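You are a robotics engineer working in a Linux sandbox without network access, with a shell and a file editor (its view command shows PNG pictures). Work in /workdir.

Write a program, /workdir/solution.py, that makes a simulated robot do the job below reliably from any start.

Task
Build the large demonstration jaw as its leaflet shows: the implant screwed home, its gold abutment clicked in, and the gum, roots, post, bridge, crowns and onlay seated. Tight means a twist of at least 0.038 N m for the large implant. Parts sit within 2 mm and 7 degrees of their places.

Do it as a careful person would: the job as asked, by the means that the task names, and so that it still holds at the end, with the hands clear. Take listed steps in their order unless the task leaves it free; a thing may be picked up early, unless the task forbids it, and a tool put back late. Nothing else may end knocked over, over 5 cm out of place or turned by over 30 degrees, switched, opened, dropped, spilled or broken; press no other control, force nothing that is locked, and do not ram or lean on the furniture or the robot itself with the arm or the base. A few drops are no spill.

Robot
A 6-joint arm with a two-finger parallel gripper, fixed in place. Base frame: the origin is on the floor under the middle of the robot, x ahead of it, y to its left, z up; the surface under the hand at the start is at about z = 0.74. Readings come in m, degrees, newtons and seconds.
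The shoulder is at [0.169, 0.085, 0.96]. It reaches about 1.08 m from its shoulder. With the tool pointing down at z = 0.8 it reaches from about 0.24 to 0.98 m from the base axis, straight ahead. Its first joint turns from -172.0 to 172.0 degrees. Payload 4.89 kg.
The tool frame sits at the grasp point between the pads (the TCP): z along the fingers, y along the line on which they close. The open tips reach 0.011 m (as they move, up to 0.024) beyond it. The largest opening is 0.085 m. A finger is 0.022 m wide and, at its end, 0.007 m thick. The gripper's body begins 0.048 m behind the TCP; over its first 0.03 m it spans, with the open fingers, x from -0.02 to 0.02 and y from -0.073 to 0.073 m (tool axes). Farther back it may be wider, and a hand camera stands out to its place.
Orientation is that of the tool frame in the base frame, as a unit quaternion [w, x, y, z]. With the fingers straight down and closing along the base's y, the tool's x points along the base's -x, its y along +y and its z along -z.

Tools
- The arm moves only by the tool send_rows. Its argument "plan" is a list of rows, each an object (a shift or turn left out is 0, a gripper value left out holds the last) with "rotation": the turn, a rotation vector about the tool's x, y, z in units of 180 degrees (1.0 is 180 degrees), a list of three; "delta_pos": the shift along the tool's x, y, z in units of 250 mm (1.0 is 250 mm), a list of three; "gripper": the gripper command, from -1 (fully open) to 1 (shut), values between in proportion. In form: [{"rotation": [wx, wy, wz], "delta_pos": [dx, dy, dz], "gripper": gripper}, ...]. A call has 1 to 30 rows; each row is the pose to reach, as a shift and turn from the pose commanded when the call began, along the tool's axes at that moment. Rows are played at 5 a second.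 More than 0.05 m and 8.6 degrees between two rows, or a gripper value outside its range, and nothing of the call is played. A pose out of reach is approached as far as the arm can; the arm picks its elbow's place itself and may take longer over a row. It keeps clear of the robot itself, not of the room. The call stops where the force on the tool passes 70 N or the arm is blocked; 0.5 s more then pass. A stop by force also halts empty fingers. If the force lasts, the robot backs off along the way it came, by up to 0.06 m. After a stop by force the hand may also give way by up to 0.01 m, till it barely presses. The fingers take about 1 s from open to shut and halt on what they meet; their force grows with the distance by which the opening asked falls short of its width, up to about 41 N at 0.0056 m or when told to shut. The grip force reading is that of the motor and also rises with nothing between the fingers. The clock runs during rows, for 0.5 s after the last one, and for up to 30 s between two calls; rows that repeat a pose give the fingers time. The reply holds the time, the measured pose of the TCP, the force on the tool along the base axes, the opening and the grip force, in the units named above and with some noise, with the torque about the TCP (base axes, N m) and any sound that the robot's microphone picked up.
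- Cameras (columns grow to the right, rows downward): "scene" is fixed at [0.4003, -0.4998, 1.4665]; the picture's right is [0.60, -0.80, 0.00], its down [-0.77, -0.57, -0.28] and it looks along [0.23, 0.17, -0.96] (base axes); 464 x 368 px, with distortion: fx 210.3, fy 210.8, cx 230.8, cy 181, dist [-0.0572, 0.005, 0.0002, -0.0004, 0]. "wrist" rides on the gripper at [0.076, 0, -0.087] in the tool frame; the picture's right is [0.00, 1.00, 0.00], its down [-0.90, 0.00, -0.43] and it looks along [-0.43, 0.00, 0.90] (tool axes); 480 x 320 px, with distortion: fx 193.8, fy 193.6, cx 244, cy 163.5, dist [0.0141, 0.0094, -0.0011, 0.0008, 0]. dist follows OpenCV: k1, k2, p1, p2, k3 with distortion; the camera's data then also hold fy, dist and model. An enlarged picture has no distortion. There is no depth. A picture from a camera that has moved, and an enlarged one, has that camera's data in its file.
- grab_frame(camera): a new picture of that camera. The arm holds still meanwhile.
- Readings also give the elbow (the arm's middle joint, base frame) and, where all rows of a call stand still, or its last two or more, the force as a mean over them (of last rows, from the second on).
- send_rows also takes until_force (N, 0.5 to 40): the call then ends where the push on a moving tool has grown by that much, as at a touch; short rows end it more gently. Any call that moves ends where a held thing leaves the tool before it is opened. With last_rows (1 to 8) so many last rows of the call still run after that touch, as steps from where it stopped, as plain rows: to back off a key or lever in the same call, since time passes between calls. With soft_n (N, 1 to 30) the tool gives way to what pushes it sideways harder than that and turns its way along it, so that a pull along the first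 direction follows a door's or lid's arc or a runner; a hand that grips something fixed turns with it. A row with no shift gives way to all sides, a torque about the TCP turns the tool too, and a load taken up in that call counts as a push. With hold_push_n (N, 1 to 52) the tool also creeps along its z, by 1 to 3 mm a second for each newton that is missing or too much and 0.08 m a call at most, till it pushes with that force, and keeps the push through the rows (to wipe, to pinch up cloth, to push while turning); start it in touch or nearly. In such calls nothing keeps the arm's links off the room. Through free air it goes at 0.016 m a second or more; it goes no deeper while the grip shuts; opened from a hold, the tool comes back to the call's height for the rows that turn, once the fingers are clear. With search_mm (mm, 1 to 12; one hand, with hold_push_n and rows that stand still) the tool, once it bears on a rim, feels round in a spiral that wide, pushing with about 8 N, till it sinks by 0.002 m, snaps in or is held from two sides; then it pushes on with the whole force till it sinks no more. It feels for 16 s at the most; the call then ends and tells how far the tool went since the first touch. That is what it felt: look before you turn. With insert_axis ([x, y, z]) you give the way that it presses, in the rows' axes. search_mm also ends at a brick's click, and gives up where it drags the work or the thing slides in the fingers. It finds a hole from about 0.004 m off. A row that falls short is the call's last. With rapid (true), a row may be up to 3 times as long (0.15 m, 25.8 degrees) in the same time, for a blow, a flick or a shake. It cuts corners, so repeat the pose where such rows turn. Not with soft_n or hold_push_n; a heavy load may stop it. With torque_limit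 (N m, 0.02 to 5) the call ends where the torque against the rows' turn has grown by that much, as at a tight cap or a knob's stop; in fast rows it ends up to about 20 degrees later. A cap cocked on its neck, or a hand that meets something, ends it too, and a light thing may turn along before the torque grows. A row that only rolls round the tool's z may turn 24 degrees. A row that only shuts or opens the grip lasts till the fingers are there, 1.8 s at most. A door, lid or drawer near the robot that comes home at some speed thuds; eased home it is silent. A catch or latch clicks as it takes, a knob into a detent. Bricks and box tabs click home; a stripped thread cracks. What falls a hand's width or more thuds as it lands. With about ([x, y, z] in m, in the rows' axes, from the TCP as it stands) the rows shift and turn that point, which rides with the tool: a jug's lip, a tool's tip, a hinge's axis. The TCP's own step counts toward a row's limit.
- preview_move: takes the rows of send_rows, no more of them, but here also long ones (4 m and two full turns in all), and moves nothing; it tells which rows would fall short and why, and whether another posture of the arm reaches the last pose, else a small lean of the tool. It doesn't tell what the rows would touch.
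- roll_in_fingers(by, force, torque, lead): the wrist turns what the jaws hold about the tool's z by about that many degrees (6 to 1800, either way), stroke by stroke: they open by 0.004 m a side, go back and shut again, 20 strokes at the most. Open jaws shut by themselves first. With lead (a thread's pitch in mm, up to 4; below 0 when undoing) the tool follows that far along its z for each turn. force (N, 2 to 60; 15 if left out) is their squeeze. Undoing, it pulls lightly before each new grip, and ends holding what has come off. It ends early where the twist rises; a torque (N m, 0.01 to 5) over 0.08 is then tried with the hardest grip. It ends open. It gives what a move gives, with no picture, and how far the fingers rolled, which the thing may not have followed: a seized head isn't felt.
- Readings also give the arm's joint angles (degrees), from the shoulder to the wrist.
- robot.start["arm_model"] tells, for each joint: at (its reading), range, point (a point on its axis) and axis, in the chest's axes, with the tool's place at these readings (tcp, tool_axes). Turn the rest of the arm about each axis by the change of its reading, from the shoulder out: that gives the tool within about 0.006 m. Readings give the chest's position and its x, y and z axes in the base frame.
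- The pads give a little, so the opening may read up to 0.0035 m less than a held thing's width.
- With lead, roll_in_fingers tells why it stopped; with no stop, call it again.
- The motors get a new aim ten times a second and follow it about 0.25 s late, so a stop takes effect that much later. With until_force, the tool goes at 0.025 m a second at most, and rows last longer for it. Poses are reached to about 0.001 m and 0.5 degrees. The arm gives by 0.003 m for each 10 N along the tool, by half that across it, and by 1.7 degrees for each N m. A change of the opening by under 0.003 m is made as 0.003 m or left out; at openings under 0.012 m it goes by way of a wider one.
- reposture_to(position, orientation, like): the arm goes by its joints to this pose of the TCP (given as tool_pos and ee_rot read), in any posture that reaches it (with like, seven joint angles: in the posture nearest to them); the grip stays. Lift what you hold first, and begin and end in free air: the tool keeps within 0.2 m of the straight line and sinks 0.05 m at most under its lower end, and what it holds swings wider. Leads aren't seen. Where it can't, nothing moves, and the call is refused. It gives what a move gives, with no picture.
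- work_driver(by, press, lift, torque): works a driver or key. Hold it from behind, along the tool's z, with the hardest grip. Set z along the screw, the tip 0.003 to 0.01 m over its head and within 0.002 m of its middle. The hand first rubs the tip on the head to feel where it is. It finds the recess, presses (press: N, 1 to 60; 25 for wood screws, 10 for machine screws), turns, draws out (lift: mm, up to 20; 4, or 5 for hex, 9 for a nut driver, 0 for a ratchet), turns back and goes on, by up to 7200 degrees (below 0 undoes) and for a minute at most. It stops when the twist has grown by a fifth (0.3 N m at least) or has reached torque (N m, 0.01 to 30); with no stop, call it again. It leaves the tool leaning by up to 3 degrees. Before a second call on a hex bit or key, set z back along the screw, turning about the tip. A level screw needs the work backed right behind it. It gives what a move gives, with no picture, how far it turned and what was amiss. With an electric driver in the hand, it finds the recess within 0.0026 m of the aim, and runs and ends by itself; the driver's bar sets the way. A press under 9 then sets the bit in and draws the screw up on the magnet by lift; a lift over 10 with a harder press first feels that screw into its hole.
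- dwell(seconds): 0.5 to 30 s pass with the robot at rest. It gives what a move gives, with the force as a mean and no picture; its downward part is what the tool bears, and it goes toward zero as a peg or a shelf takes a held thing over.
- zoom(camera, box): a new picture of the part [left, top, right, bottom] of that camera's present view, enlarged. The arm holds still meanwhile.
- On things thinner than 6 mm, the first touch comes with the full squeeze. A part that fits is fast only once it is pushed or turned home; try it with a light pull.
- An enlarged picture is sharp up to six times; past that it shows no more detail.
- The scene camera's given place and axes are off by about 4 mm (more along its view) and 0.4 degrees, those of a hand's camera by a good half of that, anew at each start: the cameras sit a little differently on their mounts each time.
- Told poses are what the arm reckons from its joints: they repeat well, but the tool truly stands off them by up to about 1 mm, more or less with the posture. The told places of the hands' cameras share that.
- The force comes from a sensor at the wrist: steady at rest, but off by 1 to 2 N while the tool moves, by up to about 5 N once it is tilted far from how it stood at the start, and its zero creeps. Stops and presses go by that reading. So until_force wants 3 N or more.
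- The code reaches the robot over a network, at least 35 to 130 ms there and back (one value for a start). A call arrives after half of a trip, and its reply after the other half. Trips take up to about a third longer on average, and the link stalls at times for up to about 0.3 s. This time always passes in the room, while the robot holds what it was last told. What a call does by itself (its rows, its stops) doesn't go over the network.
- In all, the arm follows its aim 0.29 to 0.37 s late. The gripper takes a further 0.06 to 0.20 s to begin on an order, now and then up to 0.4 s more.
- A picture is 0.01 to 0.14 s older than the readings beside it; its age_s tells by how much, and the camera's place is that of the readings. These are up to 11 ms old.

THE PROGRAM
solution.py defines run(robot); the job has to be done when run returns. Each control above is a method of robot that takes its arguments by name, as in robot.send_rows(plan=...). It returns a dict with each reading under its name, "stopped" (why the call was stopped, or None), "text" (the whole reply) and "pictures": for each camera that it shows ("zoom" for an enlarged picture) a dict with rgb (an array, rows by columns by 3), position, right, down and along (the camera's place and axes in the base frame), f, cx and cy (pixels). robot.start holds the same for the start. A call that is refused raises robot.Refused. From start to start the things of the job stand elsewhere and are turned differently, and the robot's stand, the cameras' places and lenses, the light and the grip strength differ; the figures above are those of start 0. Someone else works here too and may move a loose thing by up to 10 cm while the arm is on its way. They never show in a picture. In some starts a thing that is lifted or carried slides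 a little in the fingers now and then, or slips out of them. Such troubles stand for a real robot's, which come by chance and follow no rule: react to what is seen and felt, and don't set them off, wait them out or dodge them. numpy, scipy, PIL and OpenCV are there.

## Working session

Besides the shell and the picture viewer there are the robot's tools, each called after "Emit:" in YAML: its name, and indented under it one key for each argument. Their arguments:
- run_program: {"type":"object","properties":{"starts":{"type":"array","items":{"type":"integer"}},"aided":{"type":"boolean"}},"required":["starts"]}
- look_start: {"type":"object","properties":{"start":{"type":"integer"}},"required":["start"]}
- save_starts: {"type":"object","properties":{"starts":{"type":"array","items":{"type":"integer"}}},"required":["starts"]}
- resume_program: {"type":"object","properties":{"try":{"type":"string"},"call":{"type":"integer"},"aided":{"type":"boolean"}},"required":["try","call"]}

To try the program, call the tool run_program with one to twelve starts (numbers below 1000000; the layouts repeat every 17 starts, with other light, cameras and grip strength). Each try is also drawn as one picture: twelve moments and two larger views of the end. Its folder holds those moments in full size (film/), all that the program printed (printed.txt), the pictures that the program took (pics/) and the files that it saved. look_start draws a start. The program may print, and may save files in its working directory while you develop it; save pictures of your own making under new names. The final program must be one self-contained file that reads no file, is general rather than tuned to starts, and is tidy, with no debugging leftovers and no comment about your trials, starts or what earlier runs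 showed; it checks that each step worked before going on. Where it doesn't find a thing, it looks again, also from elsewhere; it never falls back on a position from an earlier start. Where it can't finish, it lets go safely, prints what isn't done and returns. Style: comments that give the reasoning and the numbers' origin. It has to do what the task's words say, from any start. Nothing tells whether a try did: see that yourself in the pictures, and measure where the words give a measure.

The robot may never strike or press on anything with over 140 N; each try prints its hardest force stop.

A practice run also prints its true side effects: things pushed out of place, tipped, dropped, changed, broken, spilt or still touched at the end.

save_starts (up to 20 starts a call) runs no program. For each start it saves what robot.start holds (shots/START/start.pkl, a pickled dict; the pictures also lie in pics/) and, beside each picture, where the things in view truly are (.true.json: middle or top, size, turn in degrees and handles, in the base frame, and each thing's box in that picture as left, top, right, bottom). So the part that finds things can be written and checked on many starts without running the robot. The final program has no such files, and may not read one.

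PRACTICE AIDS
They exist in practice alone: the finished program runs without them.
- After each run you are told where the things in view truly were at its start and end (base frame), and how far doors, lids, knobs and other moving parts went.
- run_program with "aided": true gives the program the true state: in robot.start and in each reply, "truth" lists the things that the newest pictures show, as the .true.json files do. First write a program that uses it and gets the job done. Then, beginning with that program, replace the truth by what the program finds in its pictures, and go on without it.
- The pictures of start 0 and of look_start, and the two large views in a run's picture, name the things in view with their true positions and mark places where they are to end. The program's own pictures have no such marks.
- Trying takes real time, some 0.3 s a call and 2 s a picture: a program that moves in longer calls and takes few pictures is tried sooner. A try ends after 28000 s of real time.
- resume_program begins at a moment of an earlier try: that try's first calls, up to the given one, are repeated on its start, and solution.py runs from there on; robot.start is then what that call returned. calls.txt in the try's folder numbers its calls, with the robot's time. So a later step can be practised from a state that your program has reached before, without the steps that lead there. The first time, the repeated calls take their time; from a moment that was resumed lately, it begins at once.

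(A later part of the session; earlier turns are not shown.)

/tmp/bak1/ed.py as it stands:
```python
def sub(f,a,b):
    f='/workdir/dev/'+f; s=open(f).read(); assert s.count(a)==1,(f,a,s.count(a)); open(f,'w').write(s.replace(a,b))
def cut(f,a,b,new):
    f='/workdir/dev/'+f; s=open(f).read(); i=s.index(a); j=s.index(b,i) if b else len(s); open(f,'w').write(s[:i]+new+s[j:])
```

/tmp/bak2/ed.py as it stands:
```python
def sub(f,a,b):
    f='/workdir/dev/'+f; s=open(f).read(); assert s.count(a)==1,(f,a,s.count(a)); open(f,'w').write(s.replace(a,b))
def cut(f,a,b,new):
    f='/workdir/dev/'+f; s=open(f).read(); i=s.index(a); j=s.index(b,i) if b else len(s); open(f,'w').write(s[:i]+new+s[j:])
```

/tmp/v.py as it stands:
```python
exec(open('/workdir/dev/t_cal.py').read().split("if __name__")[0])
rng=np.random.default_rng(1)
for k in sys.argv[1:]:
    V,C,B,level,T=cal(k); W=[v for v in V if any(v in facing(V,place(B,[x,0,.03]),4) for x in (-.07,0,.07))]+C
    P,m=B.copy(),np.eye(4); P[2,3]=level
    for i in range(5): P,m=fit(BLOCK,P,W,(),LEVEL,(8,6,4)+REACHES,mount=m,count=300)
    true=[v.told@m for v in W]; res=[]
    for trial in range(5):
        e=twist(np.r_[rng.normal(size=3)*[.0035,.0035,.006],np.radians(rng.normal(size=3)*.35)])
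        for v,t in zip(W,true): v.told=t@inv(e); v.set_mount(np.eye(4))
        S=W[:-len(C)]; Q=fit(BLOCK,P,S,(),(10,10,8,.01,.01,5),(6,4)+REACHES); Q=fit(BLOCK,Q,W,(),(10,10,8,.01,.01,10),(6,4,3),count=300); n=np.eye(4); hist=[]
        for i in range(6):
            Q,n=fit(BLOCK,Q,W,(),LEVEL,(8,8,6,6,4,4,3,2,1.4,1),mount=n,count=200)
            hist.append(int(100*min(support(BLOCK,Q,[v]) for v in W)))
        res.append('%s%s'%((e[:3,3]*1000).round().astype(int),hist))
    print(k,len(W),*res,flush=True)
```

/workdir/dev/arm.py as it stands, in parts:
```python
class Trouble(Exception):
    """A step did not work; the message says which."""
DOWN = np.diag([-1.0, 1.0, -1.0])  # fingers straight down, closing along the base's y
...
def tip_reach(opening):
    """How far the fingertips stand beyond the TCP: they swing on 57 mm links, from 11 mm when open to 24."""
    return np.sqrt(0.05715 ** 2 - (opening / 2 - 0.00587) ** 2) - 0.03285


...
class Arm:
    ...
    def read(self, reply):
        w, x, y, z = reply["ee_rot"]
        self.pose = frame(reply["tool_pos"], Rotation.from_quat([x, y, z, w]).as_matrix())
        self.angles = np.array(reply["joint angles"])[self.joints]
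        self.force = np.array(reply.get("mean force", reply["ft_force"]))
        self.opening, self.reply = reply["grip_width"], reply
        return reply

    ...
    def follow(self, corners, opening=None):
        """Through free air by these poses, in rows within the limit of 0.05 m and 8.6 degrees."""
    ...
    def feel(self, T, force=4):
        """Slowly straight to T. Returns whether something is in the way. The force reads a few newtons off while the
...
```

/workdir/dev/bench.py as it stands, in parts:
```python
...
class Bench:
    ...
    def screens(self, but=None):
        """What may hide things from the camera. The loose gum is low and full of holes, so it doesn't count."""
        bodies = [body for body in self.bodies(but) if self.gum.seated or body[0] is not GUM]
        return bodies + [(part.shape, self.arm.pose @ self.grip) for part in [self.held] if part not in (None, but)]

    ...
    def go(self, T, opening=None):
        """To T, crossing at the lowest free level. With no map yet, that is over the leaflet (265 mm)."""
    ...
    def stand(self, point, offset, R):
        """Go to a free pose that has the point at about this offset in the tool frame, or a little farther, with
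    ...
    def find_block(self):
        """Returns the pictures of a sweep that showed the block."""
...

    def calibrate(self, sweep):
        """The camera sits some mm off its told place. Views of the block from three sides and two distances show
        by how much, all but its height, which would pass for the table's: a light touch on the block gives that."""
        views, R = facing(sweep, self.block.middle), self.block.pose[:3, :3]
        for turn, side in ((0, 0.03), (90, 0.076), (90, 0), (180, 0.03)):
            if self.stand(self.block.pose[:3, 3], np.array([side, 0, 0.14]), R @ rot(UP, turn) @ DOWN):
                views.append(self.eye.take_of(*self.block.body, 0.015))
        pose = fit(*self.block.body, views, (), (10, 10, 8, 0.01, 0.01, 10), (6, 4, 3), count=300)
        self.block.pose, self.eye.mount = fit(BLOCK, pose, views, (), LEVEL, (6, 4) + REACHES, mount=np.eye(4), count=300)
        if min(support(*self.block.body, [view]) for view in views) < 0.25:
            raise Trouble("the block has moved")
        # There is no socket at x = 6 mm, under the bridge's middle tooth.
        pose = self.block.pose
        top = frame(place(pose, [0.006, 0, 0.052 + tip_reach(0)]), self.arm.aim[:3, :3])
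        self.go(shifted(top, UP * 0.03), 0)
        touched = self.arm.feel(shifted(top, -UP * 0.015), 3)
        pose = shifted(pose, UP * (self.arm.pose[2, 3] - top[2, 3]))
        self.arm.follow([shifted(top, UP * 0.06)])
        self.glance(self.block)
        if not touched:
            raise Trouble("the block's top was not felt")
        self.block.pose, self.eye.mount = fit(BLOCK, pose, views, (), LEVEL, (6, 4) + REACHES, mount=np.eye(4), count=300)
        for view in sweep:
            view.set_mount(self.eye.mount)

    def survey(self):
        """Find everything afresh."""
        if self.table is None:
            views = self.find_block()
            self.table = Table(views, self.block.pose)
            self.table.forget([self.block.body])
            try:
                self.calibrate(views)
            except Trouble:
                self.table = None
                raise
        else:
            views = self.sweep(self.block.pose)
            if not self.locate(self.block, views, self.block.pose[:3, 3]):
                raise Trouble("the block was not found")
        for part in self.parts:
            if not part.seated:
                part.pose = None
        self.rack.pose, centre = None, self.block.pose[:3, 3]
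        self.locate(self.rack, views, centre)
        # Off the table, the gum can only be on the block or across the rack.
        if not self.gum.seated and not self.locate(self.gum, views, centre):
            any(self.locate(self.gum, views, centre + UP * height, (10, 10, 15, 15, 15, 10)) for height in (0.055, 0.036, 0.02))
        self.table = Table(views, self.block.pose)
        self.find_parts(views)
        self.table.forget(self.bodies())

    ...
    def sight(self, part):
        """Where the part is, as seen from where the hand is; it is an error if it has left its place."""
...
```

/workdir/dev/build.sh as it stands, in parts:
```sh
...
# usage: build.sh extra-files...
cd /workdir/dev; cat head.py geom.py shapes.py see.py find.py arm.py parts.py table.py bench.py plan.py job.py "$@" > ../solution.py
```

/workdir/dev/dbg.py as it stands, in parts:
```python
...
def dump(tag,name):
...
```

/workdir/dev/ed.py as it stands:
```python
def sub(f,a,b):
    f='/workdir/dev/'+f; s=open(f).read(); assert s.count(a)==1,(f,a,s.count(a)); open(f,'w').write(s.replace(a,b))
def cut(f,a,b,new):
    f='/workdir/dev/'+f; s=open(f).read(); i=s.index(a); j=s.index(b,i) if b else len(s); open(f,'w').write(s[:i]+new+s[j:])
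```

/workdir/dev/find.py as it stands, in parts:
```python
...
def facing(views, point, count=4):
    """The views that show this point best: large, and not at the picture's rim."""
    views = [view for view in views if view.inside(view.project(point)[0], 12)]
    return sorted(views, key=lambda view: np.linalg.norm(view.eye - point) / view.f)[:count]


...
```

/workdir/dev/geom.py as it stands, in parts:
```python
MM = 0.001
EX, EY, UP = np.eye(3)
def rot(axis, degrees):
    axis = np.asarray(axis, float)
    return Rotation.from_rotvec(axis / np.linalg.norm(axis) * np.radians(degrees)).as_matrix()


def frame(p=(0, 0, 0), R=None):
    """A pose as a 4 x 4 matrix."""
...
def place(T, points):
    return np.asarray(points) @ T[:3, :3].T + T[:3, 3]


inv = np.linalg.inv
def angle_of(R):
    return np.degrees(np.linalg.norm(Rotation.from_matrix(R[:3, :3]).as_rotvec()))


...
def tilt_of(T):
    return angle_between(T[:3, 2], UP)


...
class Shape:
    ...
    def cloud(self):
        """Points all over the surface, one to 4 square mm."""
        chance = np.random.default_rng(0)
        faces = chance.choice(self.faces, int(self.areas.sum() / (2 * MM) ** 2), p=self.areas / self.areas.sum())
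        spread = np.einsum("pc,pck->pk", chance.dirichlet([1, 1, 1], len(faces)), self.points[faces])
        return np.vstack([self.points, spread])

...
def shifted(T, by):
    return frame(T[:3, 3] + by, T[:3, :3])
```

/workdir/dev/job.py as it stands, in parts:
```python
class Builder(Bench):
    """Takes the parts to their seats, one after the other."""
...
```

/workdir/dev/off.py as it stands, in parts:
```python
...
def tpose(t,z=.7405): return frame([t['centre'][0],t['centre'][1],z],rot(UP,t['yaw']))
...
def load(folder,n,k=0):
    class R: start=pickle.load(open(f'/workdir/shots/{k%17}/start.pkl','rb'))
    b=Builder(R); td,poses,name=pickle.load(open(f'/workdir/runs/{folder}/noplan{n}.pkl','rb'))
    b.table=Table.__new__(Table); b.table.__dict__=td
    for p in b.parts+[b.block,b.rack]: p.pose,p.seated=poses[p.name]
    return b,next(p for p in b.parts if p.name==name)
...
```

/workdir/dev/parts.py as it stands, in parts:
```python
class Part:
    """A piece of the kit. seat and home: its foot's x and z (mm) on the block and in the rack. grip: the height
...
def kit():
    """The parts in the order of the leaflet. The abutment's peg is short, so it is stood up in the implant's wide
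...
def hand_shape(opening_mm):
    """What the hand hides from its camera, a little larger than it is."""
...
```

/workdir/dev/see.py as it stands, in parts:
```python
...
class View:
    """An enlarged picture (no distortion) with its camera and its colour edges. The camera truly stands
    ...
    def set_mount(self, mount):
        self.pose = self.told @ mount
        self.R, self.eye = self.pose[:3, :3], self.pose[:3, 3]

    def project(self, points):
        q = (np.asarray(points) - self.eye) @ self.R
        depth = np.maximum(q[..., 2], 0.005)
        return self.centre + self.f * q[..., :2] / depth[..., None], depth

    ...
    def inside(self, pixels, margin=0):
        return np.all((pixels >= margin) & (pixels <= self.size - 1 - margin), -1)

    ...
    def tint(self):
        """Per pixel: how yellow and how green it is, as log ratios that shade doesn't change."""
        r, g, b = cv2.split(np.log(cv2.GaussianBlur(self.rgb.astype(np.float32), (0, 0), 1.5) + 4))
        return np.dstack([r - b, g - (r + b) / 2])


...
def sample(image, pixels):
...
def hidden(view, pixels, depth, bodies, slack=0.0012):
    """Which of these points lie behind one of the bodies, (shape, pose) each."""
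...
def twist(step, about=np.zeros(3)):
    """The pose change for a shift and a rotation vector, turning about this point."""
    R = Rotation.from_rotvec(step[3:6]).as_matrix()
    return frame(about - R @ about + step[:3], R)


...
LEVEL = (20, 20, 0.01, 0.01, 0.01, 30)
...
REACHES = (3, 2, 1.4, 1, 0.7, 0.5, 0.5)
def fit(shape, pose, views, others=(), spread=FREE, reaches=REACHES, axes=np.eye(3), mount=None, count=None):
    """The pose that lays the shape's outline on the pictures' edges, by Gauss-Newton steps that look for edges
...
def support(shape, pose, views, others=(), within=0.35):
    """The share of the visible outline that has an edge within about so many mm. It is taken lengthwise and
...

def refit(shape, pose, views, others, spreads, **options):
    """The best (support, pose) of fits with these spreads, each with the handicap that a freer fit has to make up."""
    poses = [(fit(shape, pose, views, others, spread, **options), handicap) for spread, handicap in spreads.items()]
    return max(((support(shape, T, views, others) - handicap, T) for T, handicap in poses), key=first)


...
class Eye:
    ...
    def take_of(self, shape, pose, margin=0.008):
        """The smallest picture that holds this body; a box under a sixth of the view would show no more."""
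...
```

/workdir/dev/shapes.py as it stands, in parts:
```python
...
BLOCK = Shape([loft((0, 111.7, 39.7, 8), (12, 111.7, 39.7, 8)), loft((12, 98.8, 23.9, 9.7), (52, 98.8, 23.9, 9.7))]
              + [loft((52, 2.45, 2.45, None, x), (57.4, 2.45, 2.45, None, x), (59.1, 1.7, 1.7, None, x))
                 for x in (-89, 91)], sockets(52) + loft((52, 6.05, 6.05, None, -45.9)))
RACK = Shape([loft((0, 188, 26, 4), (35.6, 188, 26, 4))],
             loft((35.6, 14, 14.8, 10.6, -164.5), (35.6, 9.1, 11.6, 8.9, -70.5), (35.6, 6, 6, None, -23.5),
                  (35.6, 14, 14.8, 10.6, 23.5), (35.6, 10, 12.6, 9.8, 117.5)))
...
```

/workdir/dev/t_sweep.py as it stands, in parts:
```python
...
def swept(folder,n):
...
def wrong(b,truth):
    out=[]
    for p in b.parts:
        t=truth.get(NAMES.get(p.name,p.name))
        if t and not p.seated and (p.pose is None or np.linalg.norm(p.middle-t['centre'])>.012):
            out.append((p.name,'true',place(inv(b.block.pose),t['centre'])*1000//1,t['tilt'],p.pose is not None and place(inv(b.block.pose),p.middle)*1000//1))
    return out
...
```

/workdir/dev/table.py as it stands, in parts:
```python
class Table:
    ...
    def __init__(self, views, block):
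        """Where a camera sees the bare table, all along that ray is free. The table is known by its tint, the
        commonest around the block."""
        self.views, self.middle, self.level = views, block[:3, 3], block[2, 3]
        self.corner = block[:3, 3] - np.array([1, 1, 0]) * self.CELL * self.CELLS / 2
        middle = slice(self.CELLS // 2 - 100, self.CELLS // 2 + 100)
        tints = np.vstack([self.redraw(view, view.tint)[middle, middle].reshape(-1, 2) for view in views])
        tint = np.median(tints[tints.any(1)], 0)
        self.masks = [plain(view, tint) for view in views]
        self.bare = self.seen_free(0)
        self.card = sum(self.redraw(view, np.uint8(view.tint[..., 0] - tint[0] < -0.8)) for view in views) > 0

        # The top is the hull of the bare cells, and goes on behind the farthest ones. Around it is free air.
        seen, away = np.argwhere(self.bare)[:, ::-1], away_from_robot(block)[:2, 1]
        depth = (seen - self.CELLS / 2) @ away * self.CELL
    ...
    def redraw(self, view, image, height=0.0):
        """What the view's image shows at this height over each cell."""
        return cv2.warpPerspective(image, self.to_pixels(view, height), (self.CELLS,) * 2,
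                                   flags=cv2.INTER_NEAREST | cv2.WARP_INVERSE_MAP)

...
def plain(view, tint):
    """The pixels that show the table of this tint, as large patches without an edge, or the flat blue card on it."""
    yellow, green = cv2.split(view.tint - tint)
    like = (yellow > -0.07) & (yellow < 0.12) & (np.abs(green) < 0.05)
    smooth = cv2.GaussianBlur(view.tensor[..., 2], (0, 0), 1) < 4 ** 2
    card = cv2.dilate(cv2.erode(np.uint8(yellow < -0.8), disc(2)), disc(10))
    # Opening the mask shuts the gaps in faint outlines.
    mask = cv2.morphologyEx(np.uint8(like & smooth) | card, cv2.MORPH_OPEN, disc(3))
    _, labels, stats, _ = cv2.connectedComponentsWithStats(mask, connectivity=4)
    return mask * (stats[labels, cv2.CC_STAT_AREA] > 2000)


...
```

```bash
cd /workdir/dev; export OMP_NUM_THREADS=1 OPENBLAS_NUM_THREADS=1; python3 - <<'EOF'
a=open('t_sweep.py').read(); b=open('t_cal.py').read()
lib=a.split("if __name__")[0]+b.split("\n",1)[1].split("if __name__")[0]
open('lib.py','w').write(lib)
EOF
sed -i '1s/.*/exec(open("\/workdir\/dev\/lib.py").read())/' /tmp/v.py t_plot.py; rm t_cal.py
time (python3 /tmp/v.py 43 49 54 55 56 57 > /tmp/o1 & python3 /tmp/v.py 58 59 61 62 63 66 > /tmp/o2; wait); cat /tmp/o1 /tmp/o2 | sed 's/, / /g'
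```

```text
43 9 [1 3 2][63 63 63 63 63 63] [-2  2  2][62 62 62 62 62 62] [-3 -1 -3][62 62 62 62 62 62] [-3 -1  0][62 62 62 62 62 62] [-9 -7 -1][24 24 24 24 24 24]
49 9 [ 7 -4 -2][6 7 12 11 10 9] [-2 -6  1][17 16 14 10 58 58] [ 0 -3 -1][58 58 58 58 58 58] [2 3 2][58 58 58 58 58 58] [ 3 -4  5][55 55 55 55 55 55]
54 9 [ 0  1 -6][62 62 62 62 62 62] [  1   3 -10][62 62 62 62 62 62] [-3  3  2][62 62 62 62 62 62] [ 0 -2  5][62 62 62 63 62 62] [ 3  2 -4][62 62 62 62 62 62]
55 9 [ 3  1 -1][54 54 54 54 54 54] [ 0  0 -9][52 52 52 52 52 52] [0 2 7][43 43 43 43 43 43] [ 6  0 -4][16 11 56 56 56 56] [ 0  0 -4][55 55 55 55 55 55]
56 9 [  5  -5 -15][5 5 6 10 11 11] [-4  2 -5][55 55 55 55 55 55] [-1  1 -1][55 55 55 55 55 55] [ 0 -4 -7][55 55 55 55 55 55] [ 2 -1 -1][55 55 55 55 55 55]
57 10 [ 3 -2 -6][50 50 50 50 50 50] [ -4   1 -13][25 25 25 25 25 25] [-2  1  4][59 59 59 59 59 59] [-2  0  0][65 65 65 65 65 65] [-6  3 -3][25 42 42 42 42 42]
58 9 [1 3 2][60 60 60 60 60 60] [-2  2  2][64 64 64 64 64 64] [-3 -1 -3][62 62 62 62 62 62] [-3 -1  0][64 64 64 64 64 64] [-9 -7 -1][10 11 11 11 11 11]
59 10 [ 7 -4 -2][6 7 16 19 57 57] [-2 -6  1][9 60 60 60 60 60] [ 0 -3 -1][61 61 61 61 61 61] [2 3 2][60 60 60 60 60 60] [ 3 -4  5][24 24 24 24 24 24]
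61 9 [ 0  1 -6][48 48 48 48 48 48] [  1   3 -10][48 48 48 48 48 48] [-3  3  2][49 49 49 49 49 49] [ 0 -2  5][50 50 50 50 50 50] [ 3  2 -4][49 49 49 49 49 49]
62 9 [ 3  1 -1][56 56 56 56 56 56] [ 0  0 -9][57 57 57 57 57 57] [0 2 7][56 56 56 56 56 56] [ 6  0 -4][12 19 20 20 20 20] [ 0  0 -4][56 56 57 57 57 57]
63 9 [  5  -5 -15][4 6 10 6 8 9] [-4  2 -5][58 58 58 58 58 58] [-1  1 -1][61 61 61 61 61 61] [ 0 -4 -7][10 8 9 5 16 60] [ 2 -1 -1][61 61 61 61 61 61]
66 9 [ 3 -2 -6][56 56 56 56 56 56] [ -4   1 -13][24 56 56 56 56 56] [-2  1  4][55 55 55 55 55 55] [-2  0  0][56 56 56 56 56 56] [-6  3 -3][16 13 12 12 12 12]
real	0m27.113s
user	0m52.883s
sys	0m0.080s
```

```bash
cd /workdir/dev; export OMP_NUM_THREADS=1 OPENBLAS_NUM_THREADS=1; cat > /tmp/e.py <<'EOF'
exec(open('/workdir/dev/ed.py').read())
cut('bench.py','    def calibrate(self, sweep):','    def survey(self):','''    def calibrate(self, sweep):
        """The camera sits some mm off its told place. Views of the block from three sides and two distances show
        by how much, all but its height, which would pass for the table's: a light touch on the block gives that."""
        pose = self.block.pose
        views = [view for view in sweep if any(view in facing(sweep, place(pose, [x, 0, 0.03])) for x in (-0.07, 0, 0.07))]
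        for turn, side in ((0, 0.03), (90, 0.076), (90, 0), (180, 0.03)):
            if self.stand(pose[:3, 3], np.array([side, 0, 0.14]), pose[:3, :3] @ rot(UP, turn) @ DOWN):
                views.append(self.eye.take_of(BLOCK, pose, 0.015))
        # The block's edges lie only a few mm apart, so the fit is begun from several places.
        self.align(views, [np.array([x, y, 0]) * MM for x, y in product((0, -4, 4, -8, 8), repeat=2)])
        # There is no socket at x = 6 mm, under the bridge's middle tooth.
        top = frame(place(self.block.pose, [0.006, 0, 0.052 + tip_reach(0)]), self.arm.aim[:3, :3])
        self.go(shifted(top, UP * 0.03), 0)
        touched = self.arm.feel(shifted(top, -UP * 0.015), 3)
        rise = self.arm.pose[2, 3] - top[2, 3]
        self.arm.follow([shifted(top, UP * 0.06)])
        self.sight(self.block)
        if not touched:
            raise Trouble("the block's top was not felt")
        self.align(views, [UP * rise])
        for view in sweep:
            view.set_mount(self.eye.mount)

    def align(self, views, shifts):
        """Fit the block and the camera's mount together, beginning with both shifted as seen in the first view."""
        found = []
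        for shift in shifts:
            pose, mount = shifted(self.block.pose, shift), shifted(self.eye.mount, shift @ views[0].told[:3, :3])
            for _ in range(2):
                pose, mount = fit(BLOCK, pose, views, (), LEVEL, (6, 6, 4) + REACHES, mount=mount, count=250)
            found.append((min(support(BLOCK, pose, [view]) for view in views), pose, mount))
        score, self.block.pose, self.eye.mount = max(found, key=first)
        if score < 0.25:
            raise Trouble("the block has moved")

''')
sub('bench.py',"""            views = self.find_block()
""","""            self.eye.mount = np.eye(4)
            views = self.find_block()
""")
EOF
python3 /tmp/e.py; cat > /tmp/v.py <<'EOF'
exec(open('/workdir/dev/lib.py').read())
rng=np.random.default_rng(1)
class R0: start=pickle.load(open(f'/workdir/shots/0/start.pkl','rb'))
for k in sys.argv[1:]:
    V,C,B,level,T=cal(k); W=[v for v in V if any(v in facing(V,place(B,[x,0,.03]),4) for x in (-.07,0,.07))]+C
    P,m=B.copy(),np.eye(4); P[2,3]=level
    for i in range(5): P,m=fit(BLOCK,P,W,(),LEVEL,(8,6,4)+REACHES,mount=m,count=300)
    true=[v.told@m for v in W]; res=[]
    for trial in range(5):
        e=twist(np.r_[rng.normal(size=3)*[.0035,.0035,.006],np.radians(rng.normal(size=3)*.35)])
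        for v,t in zip(W,true): v.told=t@inv(e); v.set_mount(np.eye(4))
        S=W[:-len(C)]; b=Builder(R0); b.block.pose=fit(BLOCK,P,S,(),(10,10,8,.01,.01,5),(6,4)+REACHES)
        try:
            b.align(W,[np.array([x, y, 0]) * MM for x, y in product((0, -4, 4, -8, 8), repeat=2)]); b.align(W,[UP*(level-b.block.pose[2,3])])
            d=inv(e)@b.eye.mount; res.append('%.1f/%.2f'%(np.linalg.norm(d[:3,3])*1000,angle_of(d)))
        except Trouble: res.append('FAIL%s'%(e[:3,3]*1000).round())
    print(k,len(W),*res,flush=True)
EOF
time (python3 /tmp/v.py 43 49 54 55 56 57 > /tmp/o1 & python3 /tmp/v.py 58 59 61 62 63 66 > /tmp/o2; wait); cat /tmp/o1 /tmp/o2
```

```text
43 9 0.0/0.00 0.0/0.00 0.0/0.00 0.0/0.00 0.0/0.00
49 9 FAIL[ 7. -4. -2.] 0.0/0.00 0.0/0.00 0.0/0.00 0.0/0.00
54 9 0.0/0.00 0.0/0.00 0.0/0.00 0.0/0.00 0.0/0.00
55 9 0.0/0.00 0.0/0.00 0.0/0.00 0.0/0.00 0.0/0.00
56 9 FAIL[  5.  -5. -15.] 0.0/0.00 0.0/0.00 0.0/0.00 0.0/0.00
57 10 0.0/0.00 0.0/0.00 0.0/0.00 0.0/0.00 0.0/0.00
58 9 0.0/0.00 0.0/0.00 0.0/0.00 0.0/0.00 0.0/0.00
59 10 FAIL[ 7. -4. -2.] 0.0/0.00 0.0/0.00 0.0/0.00 0.0/0.00
61 9 0.0/0.01 0.0/0.01 0.0/0.01 0.0/0.01 0.0/0.01
62 9 0.0/0.01 0.0/0.01 0.0/0.01 0.0/0.01 0.0/0.01
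63 9 FAIL[  5.  -5. -15.] 0.0/0.01 0.0/0.01 FAIL[ 0. -4. -7.] 0.0/0.01
66 9 0.0/0.00 0.0/0.00 0.0/0.00 0.0/0.00 0.0/0.00
real	2m55.377s
user	5m41.961s
sys	0m0.144s
```

```bash
cd /workdir/dev; export OMP_NUM_THREADS=1 OPENBLAS_NUM_THREADS=1; cat > /tmp/e.py <<'EOF'
exec(open('/workdir/dev/ed.py').read())
sub('bench.py','''            for _ in range(2):
                pose, mount = fit(BLOCK, pose, views, (), LEVEL, (6, 6, 4) + REACHES, mount=mount, count=250)
''','''            pose, mount = fit(BLOCK, pose, views, (), LEVEL, reaches, mount=mount, count=250)
''')
sub('bench.py','''        found = []
        for shift in shifts:''','''        found, reaches = [], (14, 12, 12, 10, 10, 8, 8, 6, 6, 4, 4, 3) + REACHES
        for shift in shifts:''')
sub('bench.py','product((0, -4, 4, -8, 8), repeat=2)','product((0, -5, 5), repeat=2)')
EOF
python3 /tmp/e.py; sed -i 's/(0, -4, 4, -8, 8)/(0, -5, 5)/' /tmp/v.py; time (python3 /tmp/v.py 43 49 54 55 56 57 > /tmp/o1 & python3 /tmp/v.py 58 59 61 62 63 66 > /tmp/o2; wait); cat /tmp/o1 /tmp/o2
```

```text
43 9 0.0/0.00 0.0/0.00 0.0/0.00 0.0/0.00 0.0/0.00
49 9 0.0/0.00 0.0/0.00 0.0/0.00 0.0/0.00 0.0/0.00
54 9 0.0/0.00 0.0/0.00 0.0/0.00 0.0/0.00 0.0/0.00
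55 9 0.0/0.00 0.0/0.00 0.0/0.00 0.0/0.00 0.0/0.00
56 9 0.0/0.00 0.0/0.00 0.0/0.00 0.0/0.00 0.0/0.00
57 10 0.0/0.00 0.0/0.00 0.0/0.00 0.0/0.00 0.0/0.00
58 9 0.0/0.00 0.0/0.00 0.0/0.00 0.0/0.00 0.0/0.00
59 10 0.0/0.00 0.0/0.00 0.0/0.00 0.0/0.00 0.0/0.00
61 9 0.0/0.01 0.0/0.01 0.0/0.01 0.0/0.01 0.0/0.01
62 9 0.0/0.01 0.0/0.01 0.0/0.01 0.0/0.01 0.0/0.01
63 9 FAIL[  5.  -5. -15.] 0.0/0.01 0.0/0.01 0.0/0.01 0.0/0.01
66 9 0.0/0.00 0.0/0.00 0.0/0.00 0.0/0.00 0.0/0.00
real	1m12.389s
user	2m22.385s
sys	0m0.124s
```

```bash
cd /workdir/dev; export OMP_NUM_THREADS=1 OPENBLAS_NUM_THREADS=1; sed -i 's/shifted(top, -UP \* 0.015), 3)/shifted(top, -UP * 0.025), 3)/' bench.py; cat >> lib.py <<'EOF'
import os
def first_sweep(k):
    class R: start=pickle.load(open(f'/workdir/shots/{k%17}/start.pkl','rb'))
    b=Builder(R); f=f'/workdir/data/cal{k}.pkl'
    if k>=43: V,C,B,level,T=cal(k)
    else: V,T,_=survey(k); C=CAL; B=fit(BLOCK,tpose(T[NAMES['block']]),V,(),(10,10,8,.01,.01,5),(6,4)+REACHES); level=.7398
    if not os.path.exists(f):
        W=[v for v in V if any(v in facing(V,place(B,[x,0,.03]),4) for x in (-.07,0,.07))]+C; b.block.pose=B
        b.align(W,[np.array([x,y,0])*MM for x,y in product((0,-5,5),repeat=2)]); b.align(W,[UP*(level-b.block.pose[2,3])]); pickle.dump((b.block.pose,b.eye.mount),open(f,'wb'))
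    b.block.pose,b.eye.mount=pickle.load(open(f,'rb'))
    for v in V: v.set_mount(b.eye.mount)
    b.sweep=lambda block:V; b.table=True
    return b,V,T
def case(a):
    if ':' not in a: return first_sweep(int(a))
    f,n=a.split(':'); b,V,T=swept('029_start'+f if '_' not in f else f,int(n))
    if os.path.exists(f'/workdir/data/cal{f}.pkl'):
        b.eye.mount=pickle.load(open(f'/workdir/data/cal{f}.pkl','rb'))[1]
        for v in V: v.set_mount(b.eye.mount)
    return b,V,T
EOF
cat > /tmp/v.py <<'EOF'
exec(open('/workdir/dev/lib.py').read())
out=[]
for k in sys.argv[2:]:
    b,V,T=case(k); t0=time.time(); b.survey(); print(k,'%.0fs'%(time.time()-t0),wrong(b,T),flush=True)
    t=b.table; mid=slice(210,410)
    tab=np.median(np.vstack([t.redraw(v,v.rgb)[mid,mid][t.redraw(v,m)[mid,mid]>0] for v,m in zip(V,t.masks)]),0); out.append((k,'table',tab))
    for p in b.parts+[b.rack]:
        tr=T.get(NAMES.get(p.name,p.name))
        if p.pose is None or (tr and np.linalg.norm(p.middle-tr['centre'])>.012): continue
        px=[]
        for v in facing(V,p.middle):
            uv,z=v.project(place(p.pose,p.shape.middle+(p.shape.cloud-p.shape.middle)*.8)); ok=v.inside(uv,2); ok[ok]=~hidden(v,uv[ok],z[ok],b.screens(p)+v.blockers); px.append(sample(v.rgb,uv[ok]))
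        out.append((k,p.name,np.vstack(px)))
pickle.dump(out,open(sys.argv[1],'wb'))
EOF
time (python3 /tmp/v.py /tmp/c1.pkl 43 49 54 55 56 57 17 19 > /tmp/o1 & python3 /tmp/v.py /tmp/c2.pkl 58 59 61 62 63 66 21 23 > /tmp/o2; wait); cat /tmp/o1 /tmp/o2
```

```text
43 45s []
49 43s []
54 26s []
55 41s []
56 30s []
57 26s []
17 26s []
19 48s []
58 43s []
59 27s []
61 26s []
62 47s []
63 23s []
66 52s []
21 30s []
23 100s []
real	6m11.449s
user	11m12.096s
sys	0m2.621s
```

```bash
cd /workdir/dev; cat > /tmp/v.py <<'EOF'
import pickle,numpy as np
np.set_printoptions(precision=2,suppress=True,linewidth=200)
L=pickle.load(open('/tmp/c1.pkl','rb'))+pickle.load(open('/tmp/c2.pkl','rb'))
def f(c):
    r,g,b=np.log(np.asarray(c,float)+4).T; return np.array([r-b,g-(r+b)/2,(r+g+b)/3]).T
tab={k:f(c) for k,n,c in L if n=='table'}; print('table',np.min(list(tab.values()),0),np.max(list(tab.values()),0))
for name in dict.fromkeys(n for k,n,c in L if n!='table'):
    a=np.array([np.median(f(c),0)-tab[k] for k,n,c in L if n==name]); print('%-14s'%name,len(a),'mean',a.mean(0),'min',a.min(0),'max',a.max(0))
EOF
python3 /tmp/v.py
```

```text
table [0.13 0.01 4.41] [0.41 0.07 4.64]
implant        16 mean [-0.26 -0.04 -0.52] min [-0.29 -0.09 -0.68] max [-0.2  -0.03 -0.33]
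gum            16 mean [ 0.26 -0.36 -0.05] min [ 0.23 -0.37 -0.15] max [ 0.28 -0.35  0.  ]
canine root    16 mean [ 0.22  0.05 -0.06] min [ 0.2   0.05 -0.34] max [0.25 0.06 0.09]
premolar root  16 mean [ 0.24  0.05 -0.04] min [ 0.21  0.04 -0.15] max [0.26 0.06 0.04]
molar root     16 mean [ 0.24  0.06 -0.04] min [ 0.22  0.05 -0.21] max [0.25 0.06 0.07]
drilled molar  16 mean [-0.09  0.    0.25] min [-0.11 -0.    0.09] max [-0.06  0.01  0.48]
post           16 mean [ 0.03 -0.02 -0.56] min [-0.   -0.03 -0.6 ] max [ 0.08 -0.01 -0.49]
abutment       16 mean [ 0.81  0.22 -0.36] min [ 0.75  0.2  -0.43] max [ 0.91  0.25 -0.3 ]
bridge         16 mean [-0.09  0.    0.23] min [-0.1  -0.    0.16] max [-0.07  0.01  0.27]
pointed crown  16 mean [-0.06  0.    0.24] min [-0.08 -0.01  0.08] max [-0.03  0.01  0.37]
implant crown  16 mean [-0.08  0.    0.3 ] min [-0.09 -0.    0.22] max [-0.06  0.01  0.41]
onlay          16 mean [ 0.57  0.19 -0.06] min [ 0.55  0.18 -0.09] max [0.59 0.2  0.02]
rack           16 mean [ 0.31  0.03 -0.09] min [ 0.3   0.03 -0.15] max [0.33 0.04 0.01]
```

```bash
cd /workdir/dev; export OMP_NUM_THREADS=1 OPENBLAS_NUM_THREADS=1; cat > /tmp/e.py <<'EOF'
exec(open('/workdir/dev/ed.py').read())
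sub('see.py','''        """Per pixel: how yellow and how green it is, as log ratios that shade doesn't change."""''','''        """Per pixel: how yellow and how green it is, as log ratios that shade doesn't change, and its log brightness."""''')
sub('see.py','np.dstack([r - b, g - (r + b) / 2])','np.dstack([r - b, g - (r + b) / 2, (r + g + b) / 3])')
sub('table.py','.reshape(-1, 2) for view in views])','.reshape(-1, 3) for view in views])')
sub('table.py','yellow, green = cv2.split(view.tint - tint)','yellow, green, _ = cv2.split(view.tint - tint)')
sub('see.py','''def refit(shape''','''def colour(points, views, others=()):
    """The median tint of those of these points that can be seen."""
    tints = [np.zeros((0, 3))]
    for view in views:
        pixels, depth = view.project(points)
        seen = view.inside(pixels, 2) & ~hidden(view, pixels, depth, [*others, *view.blockers])
        tints.append(sample(view.tint, pixels[seen]))
    tints = np.vstack(tints)
    return np.median(tints, 0) if len(tints) else np.full(3, np.nan)


def refit(shape''')
EOF
python3 /tmp/e.py; cat > /tmp/v.py <<'EOF'
exec(open('/workdir/dev/lib.py').read())
import glob
out=[]; K={p.name:p for p in kit()}; K['block']=Part('block',BLOCK); K['rack']=Part('rack',RACK)
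for d in sorted(sum([glob.glob(f'/workdir/runs/{r}_*') for r in sys.argv[2:]],[])):
    try: L=pickle.load(open(d+'/log.pkl','rb'))
    except Exception: continue
    white=None
    for n,tag,name,vs,pose,poses,truth in L:
        if not (tag=='inspect' or white is None and name=='block'): continue
        V=[View({'rgb':cv2.imdecode(png,1),'f':f,'cx':c[0],'cy':c[1]},told,inv(told)@vp,[(hand_shape(round(o/MM)),tool)]) for png,told,vp,f,c,tool,o in vs]
        if name=='block': white=colour(place(pose,[[x,y,.052] for x in np.arange(-.08,.08,.002) for y in (-.019,.019)]),V); continue
        if white is None: continue
        p=K[name]; t=truth.get(NAMES.get(name,name)); O=[(K[k].shape,P) for k,(P,s) in poses.items() if P is not None and k!=name and (k!='gum' or s)]
        good=t is not None and np.linalg.norm(place(pose,p.shape.middle)-t['centre'])<.006
        c=colour(place(pose,p.shape.middle+.8*(p.shape.cloud[::3]-p.shape.middle)),V,O)-white
        out.append((os.path.basename(d),n,name,good,c,support(p.shape,pose,V,O),tilt_of(pose)))
pickle.dump(out,open(sys.argv[1],'wb'))
EOF
python3 /tmp/v.py /tmp/c1.pkl 025 026 & python3 /tmp/v.py /tmp/c2.pkl 027 029; wait; cat > /tmp/w.py <<'EOF'
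import pickle,numpy as np
np.set_printoptions(precision=2,suppress=True,linewidth=200)
L=pickle.load(open('/tmp/c1.pkl','rb'))+pickle.load(open('/tmp/c2.pkl','rb'))
for name in dict.fromkeys(l[2] for l in L):
    a=np.array([l[4] for l in L if l[2]==name and l[3]]); s=np.array([l[5] for l in L if l[2]==name and l[3]]); print('%-14s'%name,len(a),'min',np.nanmin(a,0),'med',np.nanmedian(a,0),'max',np.nanmax(a,0),'sup',np.percentile(s,[0,5,50]))
for l in L:
    if not l[3] and l[5]>.4: print(l[0][4:],l[1],l[2],l[4],'%.2f %.0f'%l[5:])
EOF
python3 /tmp/w.py
```

```text
implant        136 min [-0.32 -0.07 -1.28] med [-0.18 -0.04 -0.84] max [-0.07 -0.02 -0.07] sup [0.34 0.51 0.72]
gum            81 min [ 0.25 -0.36 -0.75] med [ 0.37 -0.35 -0.54] max [ 0.4  -0.33  0.14] sup [0.59 0.61 0.69]
canine root    84 min [ 0.22  0.05 -0.9 ] med [ 0.33  0.06 -0.42] max [0.39 0.07 0.31] sup [0.47 0.68 0.82]
premolar root  86 min [ 0.24  0.04 -0.82] med [ 0.37  0.06 -0.6 ] max [0.42 0.07 0.21] sup [0.49 0.55 0.74]
molar root     72 min [ 0.23  0.05 -0.73] med [ 0.36  0.06 -0.55] max [0.39 0.07 0.15] sup [0.44 0.48 0.69]
drilled molar  80 min [-0.09 -0.   -0.66] med [ 0.05  0.01 -0.26] max [0.32 0.06 0.47] sup [0.49 0.57 0.7 ]
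post           82 min [-0.2  -0.09 -1.07] med [ 0.06 -0.02 -0.9 ] max [ 0.14 -0.   -0.31] sup [0.46 0.62 0.75]
abutment       70 min [ 0.71  0.02 -0.96] med [ 1.    0.24 -0.82] max [ 1.1   0.27 -0.22] sup [0.57 0.64 0.85]
bridge         112 min [-0.08  0.   -0.75] med [ 0.03  0.01 -0.2 ] max [0.05 0.01 0.45] sup [0.41 0.55 0.67]
pointed crown  126 min [-0.05  0.   -0.53] med [ 0.07  0.01 -0.28] max [0.11 0.02 0.36] sup [0.55 0.61 0.77]
implant crown  135 min [-0.07  0.   -0.38] med [ 0.03  0.01 -0.17] max [0.06 0.02 0.43] sup [0.28 0.65 0.83]
onlay          56 min [ 0.56  0.19 -0.58] med [ 0.68  0.2  -0.48] max [0.71 0.21 0.15] sup [0.56 0.59 0.72]
start31 48 molar root [ 0.36  0.02 -0.94] 0.46 33
start31 63 post [-0.12 -0.03 -1.4 ] 0.46 72
start32 31 premolar root [ 0.39 -0.29 -0.49] 0.49 90
start33 77 pointed crown [ 0.54  0.06 -1.17] 0.42 27
start33 80 pointed crown [ 0.38 -0.35 -0.56] 0.53 78
start34 62 post [ 0.4  -0.35 -0.48] 0.79 94
start38 104 implant crown [ 0.38 -0.34  0.  ] 0.54 68
start40 53 abutment [-0.22 -0.04 -1.05] 0.43 178
start40 56 abutment [-0.18 -0.04 -1.12] 0.41 96
start43 3 implant [-0.05 -0.02 -0.74] 0.41 86
start43 35 premolar root [nan nan nan] 0.64 102
start43 36 premolar root [ 0.31 -0.19 -0.5 ] 0.57 174
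start43 45 molar root [nan nan nan] 0.63 99
start43 46 drilled molar [-0.13 -0.03 -0.73] 0.45 71
start43 56 drilled molar [ 0.09  0.01 -0.75] 0.67 85
start43 57 drilled molar [nan nan nan] 0.57 85
start43 62 post [ 0.02 -0.   -0.45] 0.65 177
start43 67 post [ 0.05  0.   -0.63] 0.70 35
start43 68 post [ 0.38 -0.33 -0.69] 0.55 94
start43 107 onlay [-0.02 -0.02 -0.89] 0.54 5
start43 108 onlay [ 0.04  0.   -0.14] 0.61 32
start45 75 pointed crown [ 0.43  0.04 -0.77] 0.79 95
start45 76 pointed crown [ 0.41  0.04 -0.44] 0.69 62
start45 78 pointed crown [ 0.41  0.04 -0.56] 0.96 94
start45 79 pointed crown [ 0.38  0.03 -0.43] 0.87 94
start45 80 pointed crown [ 0.14  0.   -1.3 ] 0.49 100
start46 24 canine root [nan nan nan] 0.85 28
start46 25 canine root [nan nan nan] 0.66 24
start46 26 canine root [ 0.4  -0.37 -0.38] 0.75 27
start46 28 canine root [ 0.2  -0.08 -0.99] 0.58 17
start46 52 post [ 0.39 -0.37 -0.73] 0.83 92
start46 53 post [ 0.32 -0.22 -0.32] 0.82 5
start46 54 post [nan nan nan] 0.67 86
start46 55 post [-0.17 -0.04 -1.45] 0.67 82
start46 56 post [nan nan nan] 0.69 4
start46 57 post [ 0.41 -0.37 -0.51] 0.56 81
start46 58 post [ 0.14 -0.07 -1.2 ] 0.46 63
start46 83 pointed crown [ 0.51  0.06 -1.08] 0.63 87
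start46 102 pointed crown [nan nan nan] 0.83 86
start46 103 pointed crown [nan nan nan] 0.72 60
start46 114 pointed crown [nan nan nan] 0.79 77
start46 117 implant crown [ 0.47  0.04 -0.63] 0.56 30
start46 118 implant crown [ 0.04 -0.01 -0.08] 0.61 31
start46 119 implant crown [ 0.05  0.01 -0.31] 0.47 6
start46 121 implant crown [ 0.47  0.04 -0.56] 0.95 95
start46 122 implant crown [ 0.42  0.04 -0.42] 0.60 33
start46 123 implant crown [ 0.41  0.04 -0.48] 0.92 95
start49 22 canine root [ 0.01  0.01 -1.08] 0.61 26
start49 23 canine root [nan nan nan] 0.62 23
start49 41 molar root [-0.04  0.   -0.63] 0.68 96
start49 42 molar root [nan nan nan] 0.46 116
start49 43 molar root [nan nan nan] 0.55 115
start49 44 molar root [-0.01  0.   -0.25] 0.53 116
start49 45 molar root [-0.07 -0.01 -0.07] 0.50 114
start49 46 molar root [-0.03 -0.   -0.54] 0.55 116
start49 72 abutment [ 0.27 -0.19 -0.47] 0.48 119
start49 73 abutment [ 0.19 -0.19 -0.08] 0.50 110
start53 62 abutment [-0.02 -0.02 -1.21] 0.56 104
start53 65 abutment [-0.01 -0.02 -1.26] 0.58 104
```

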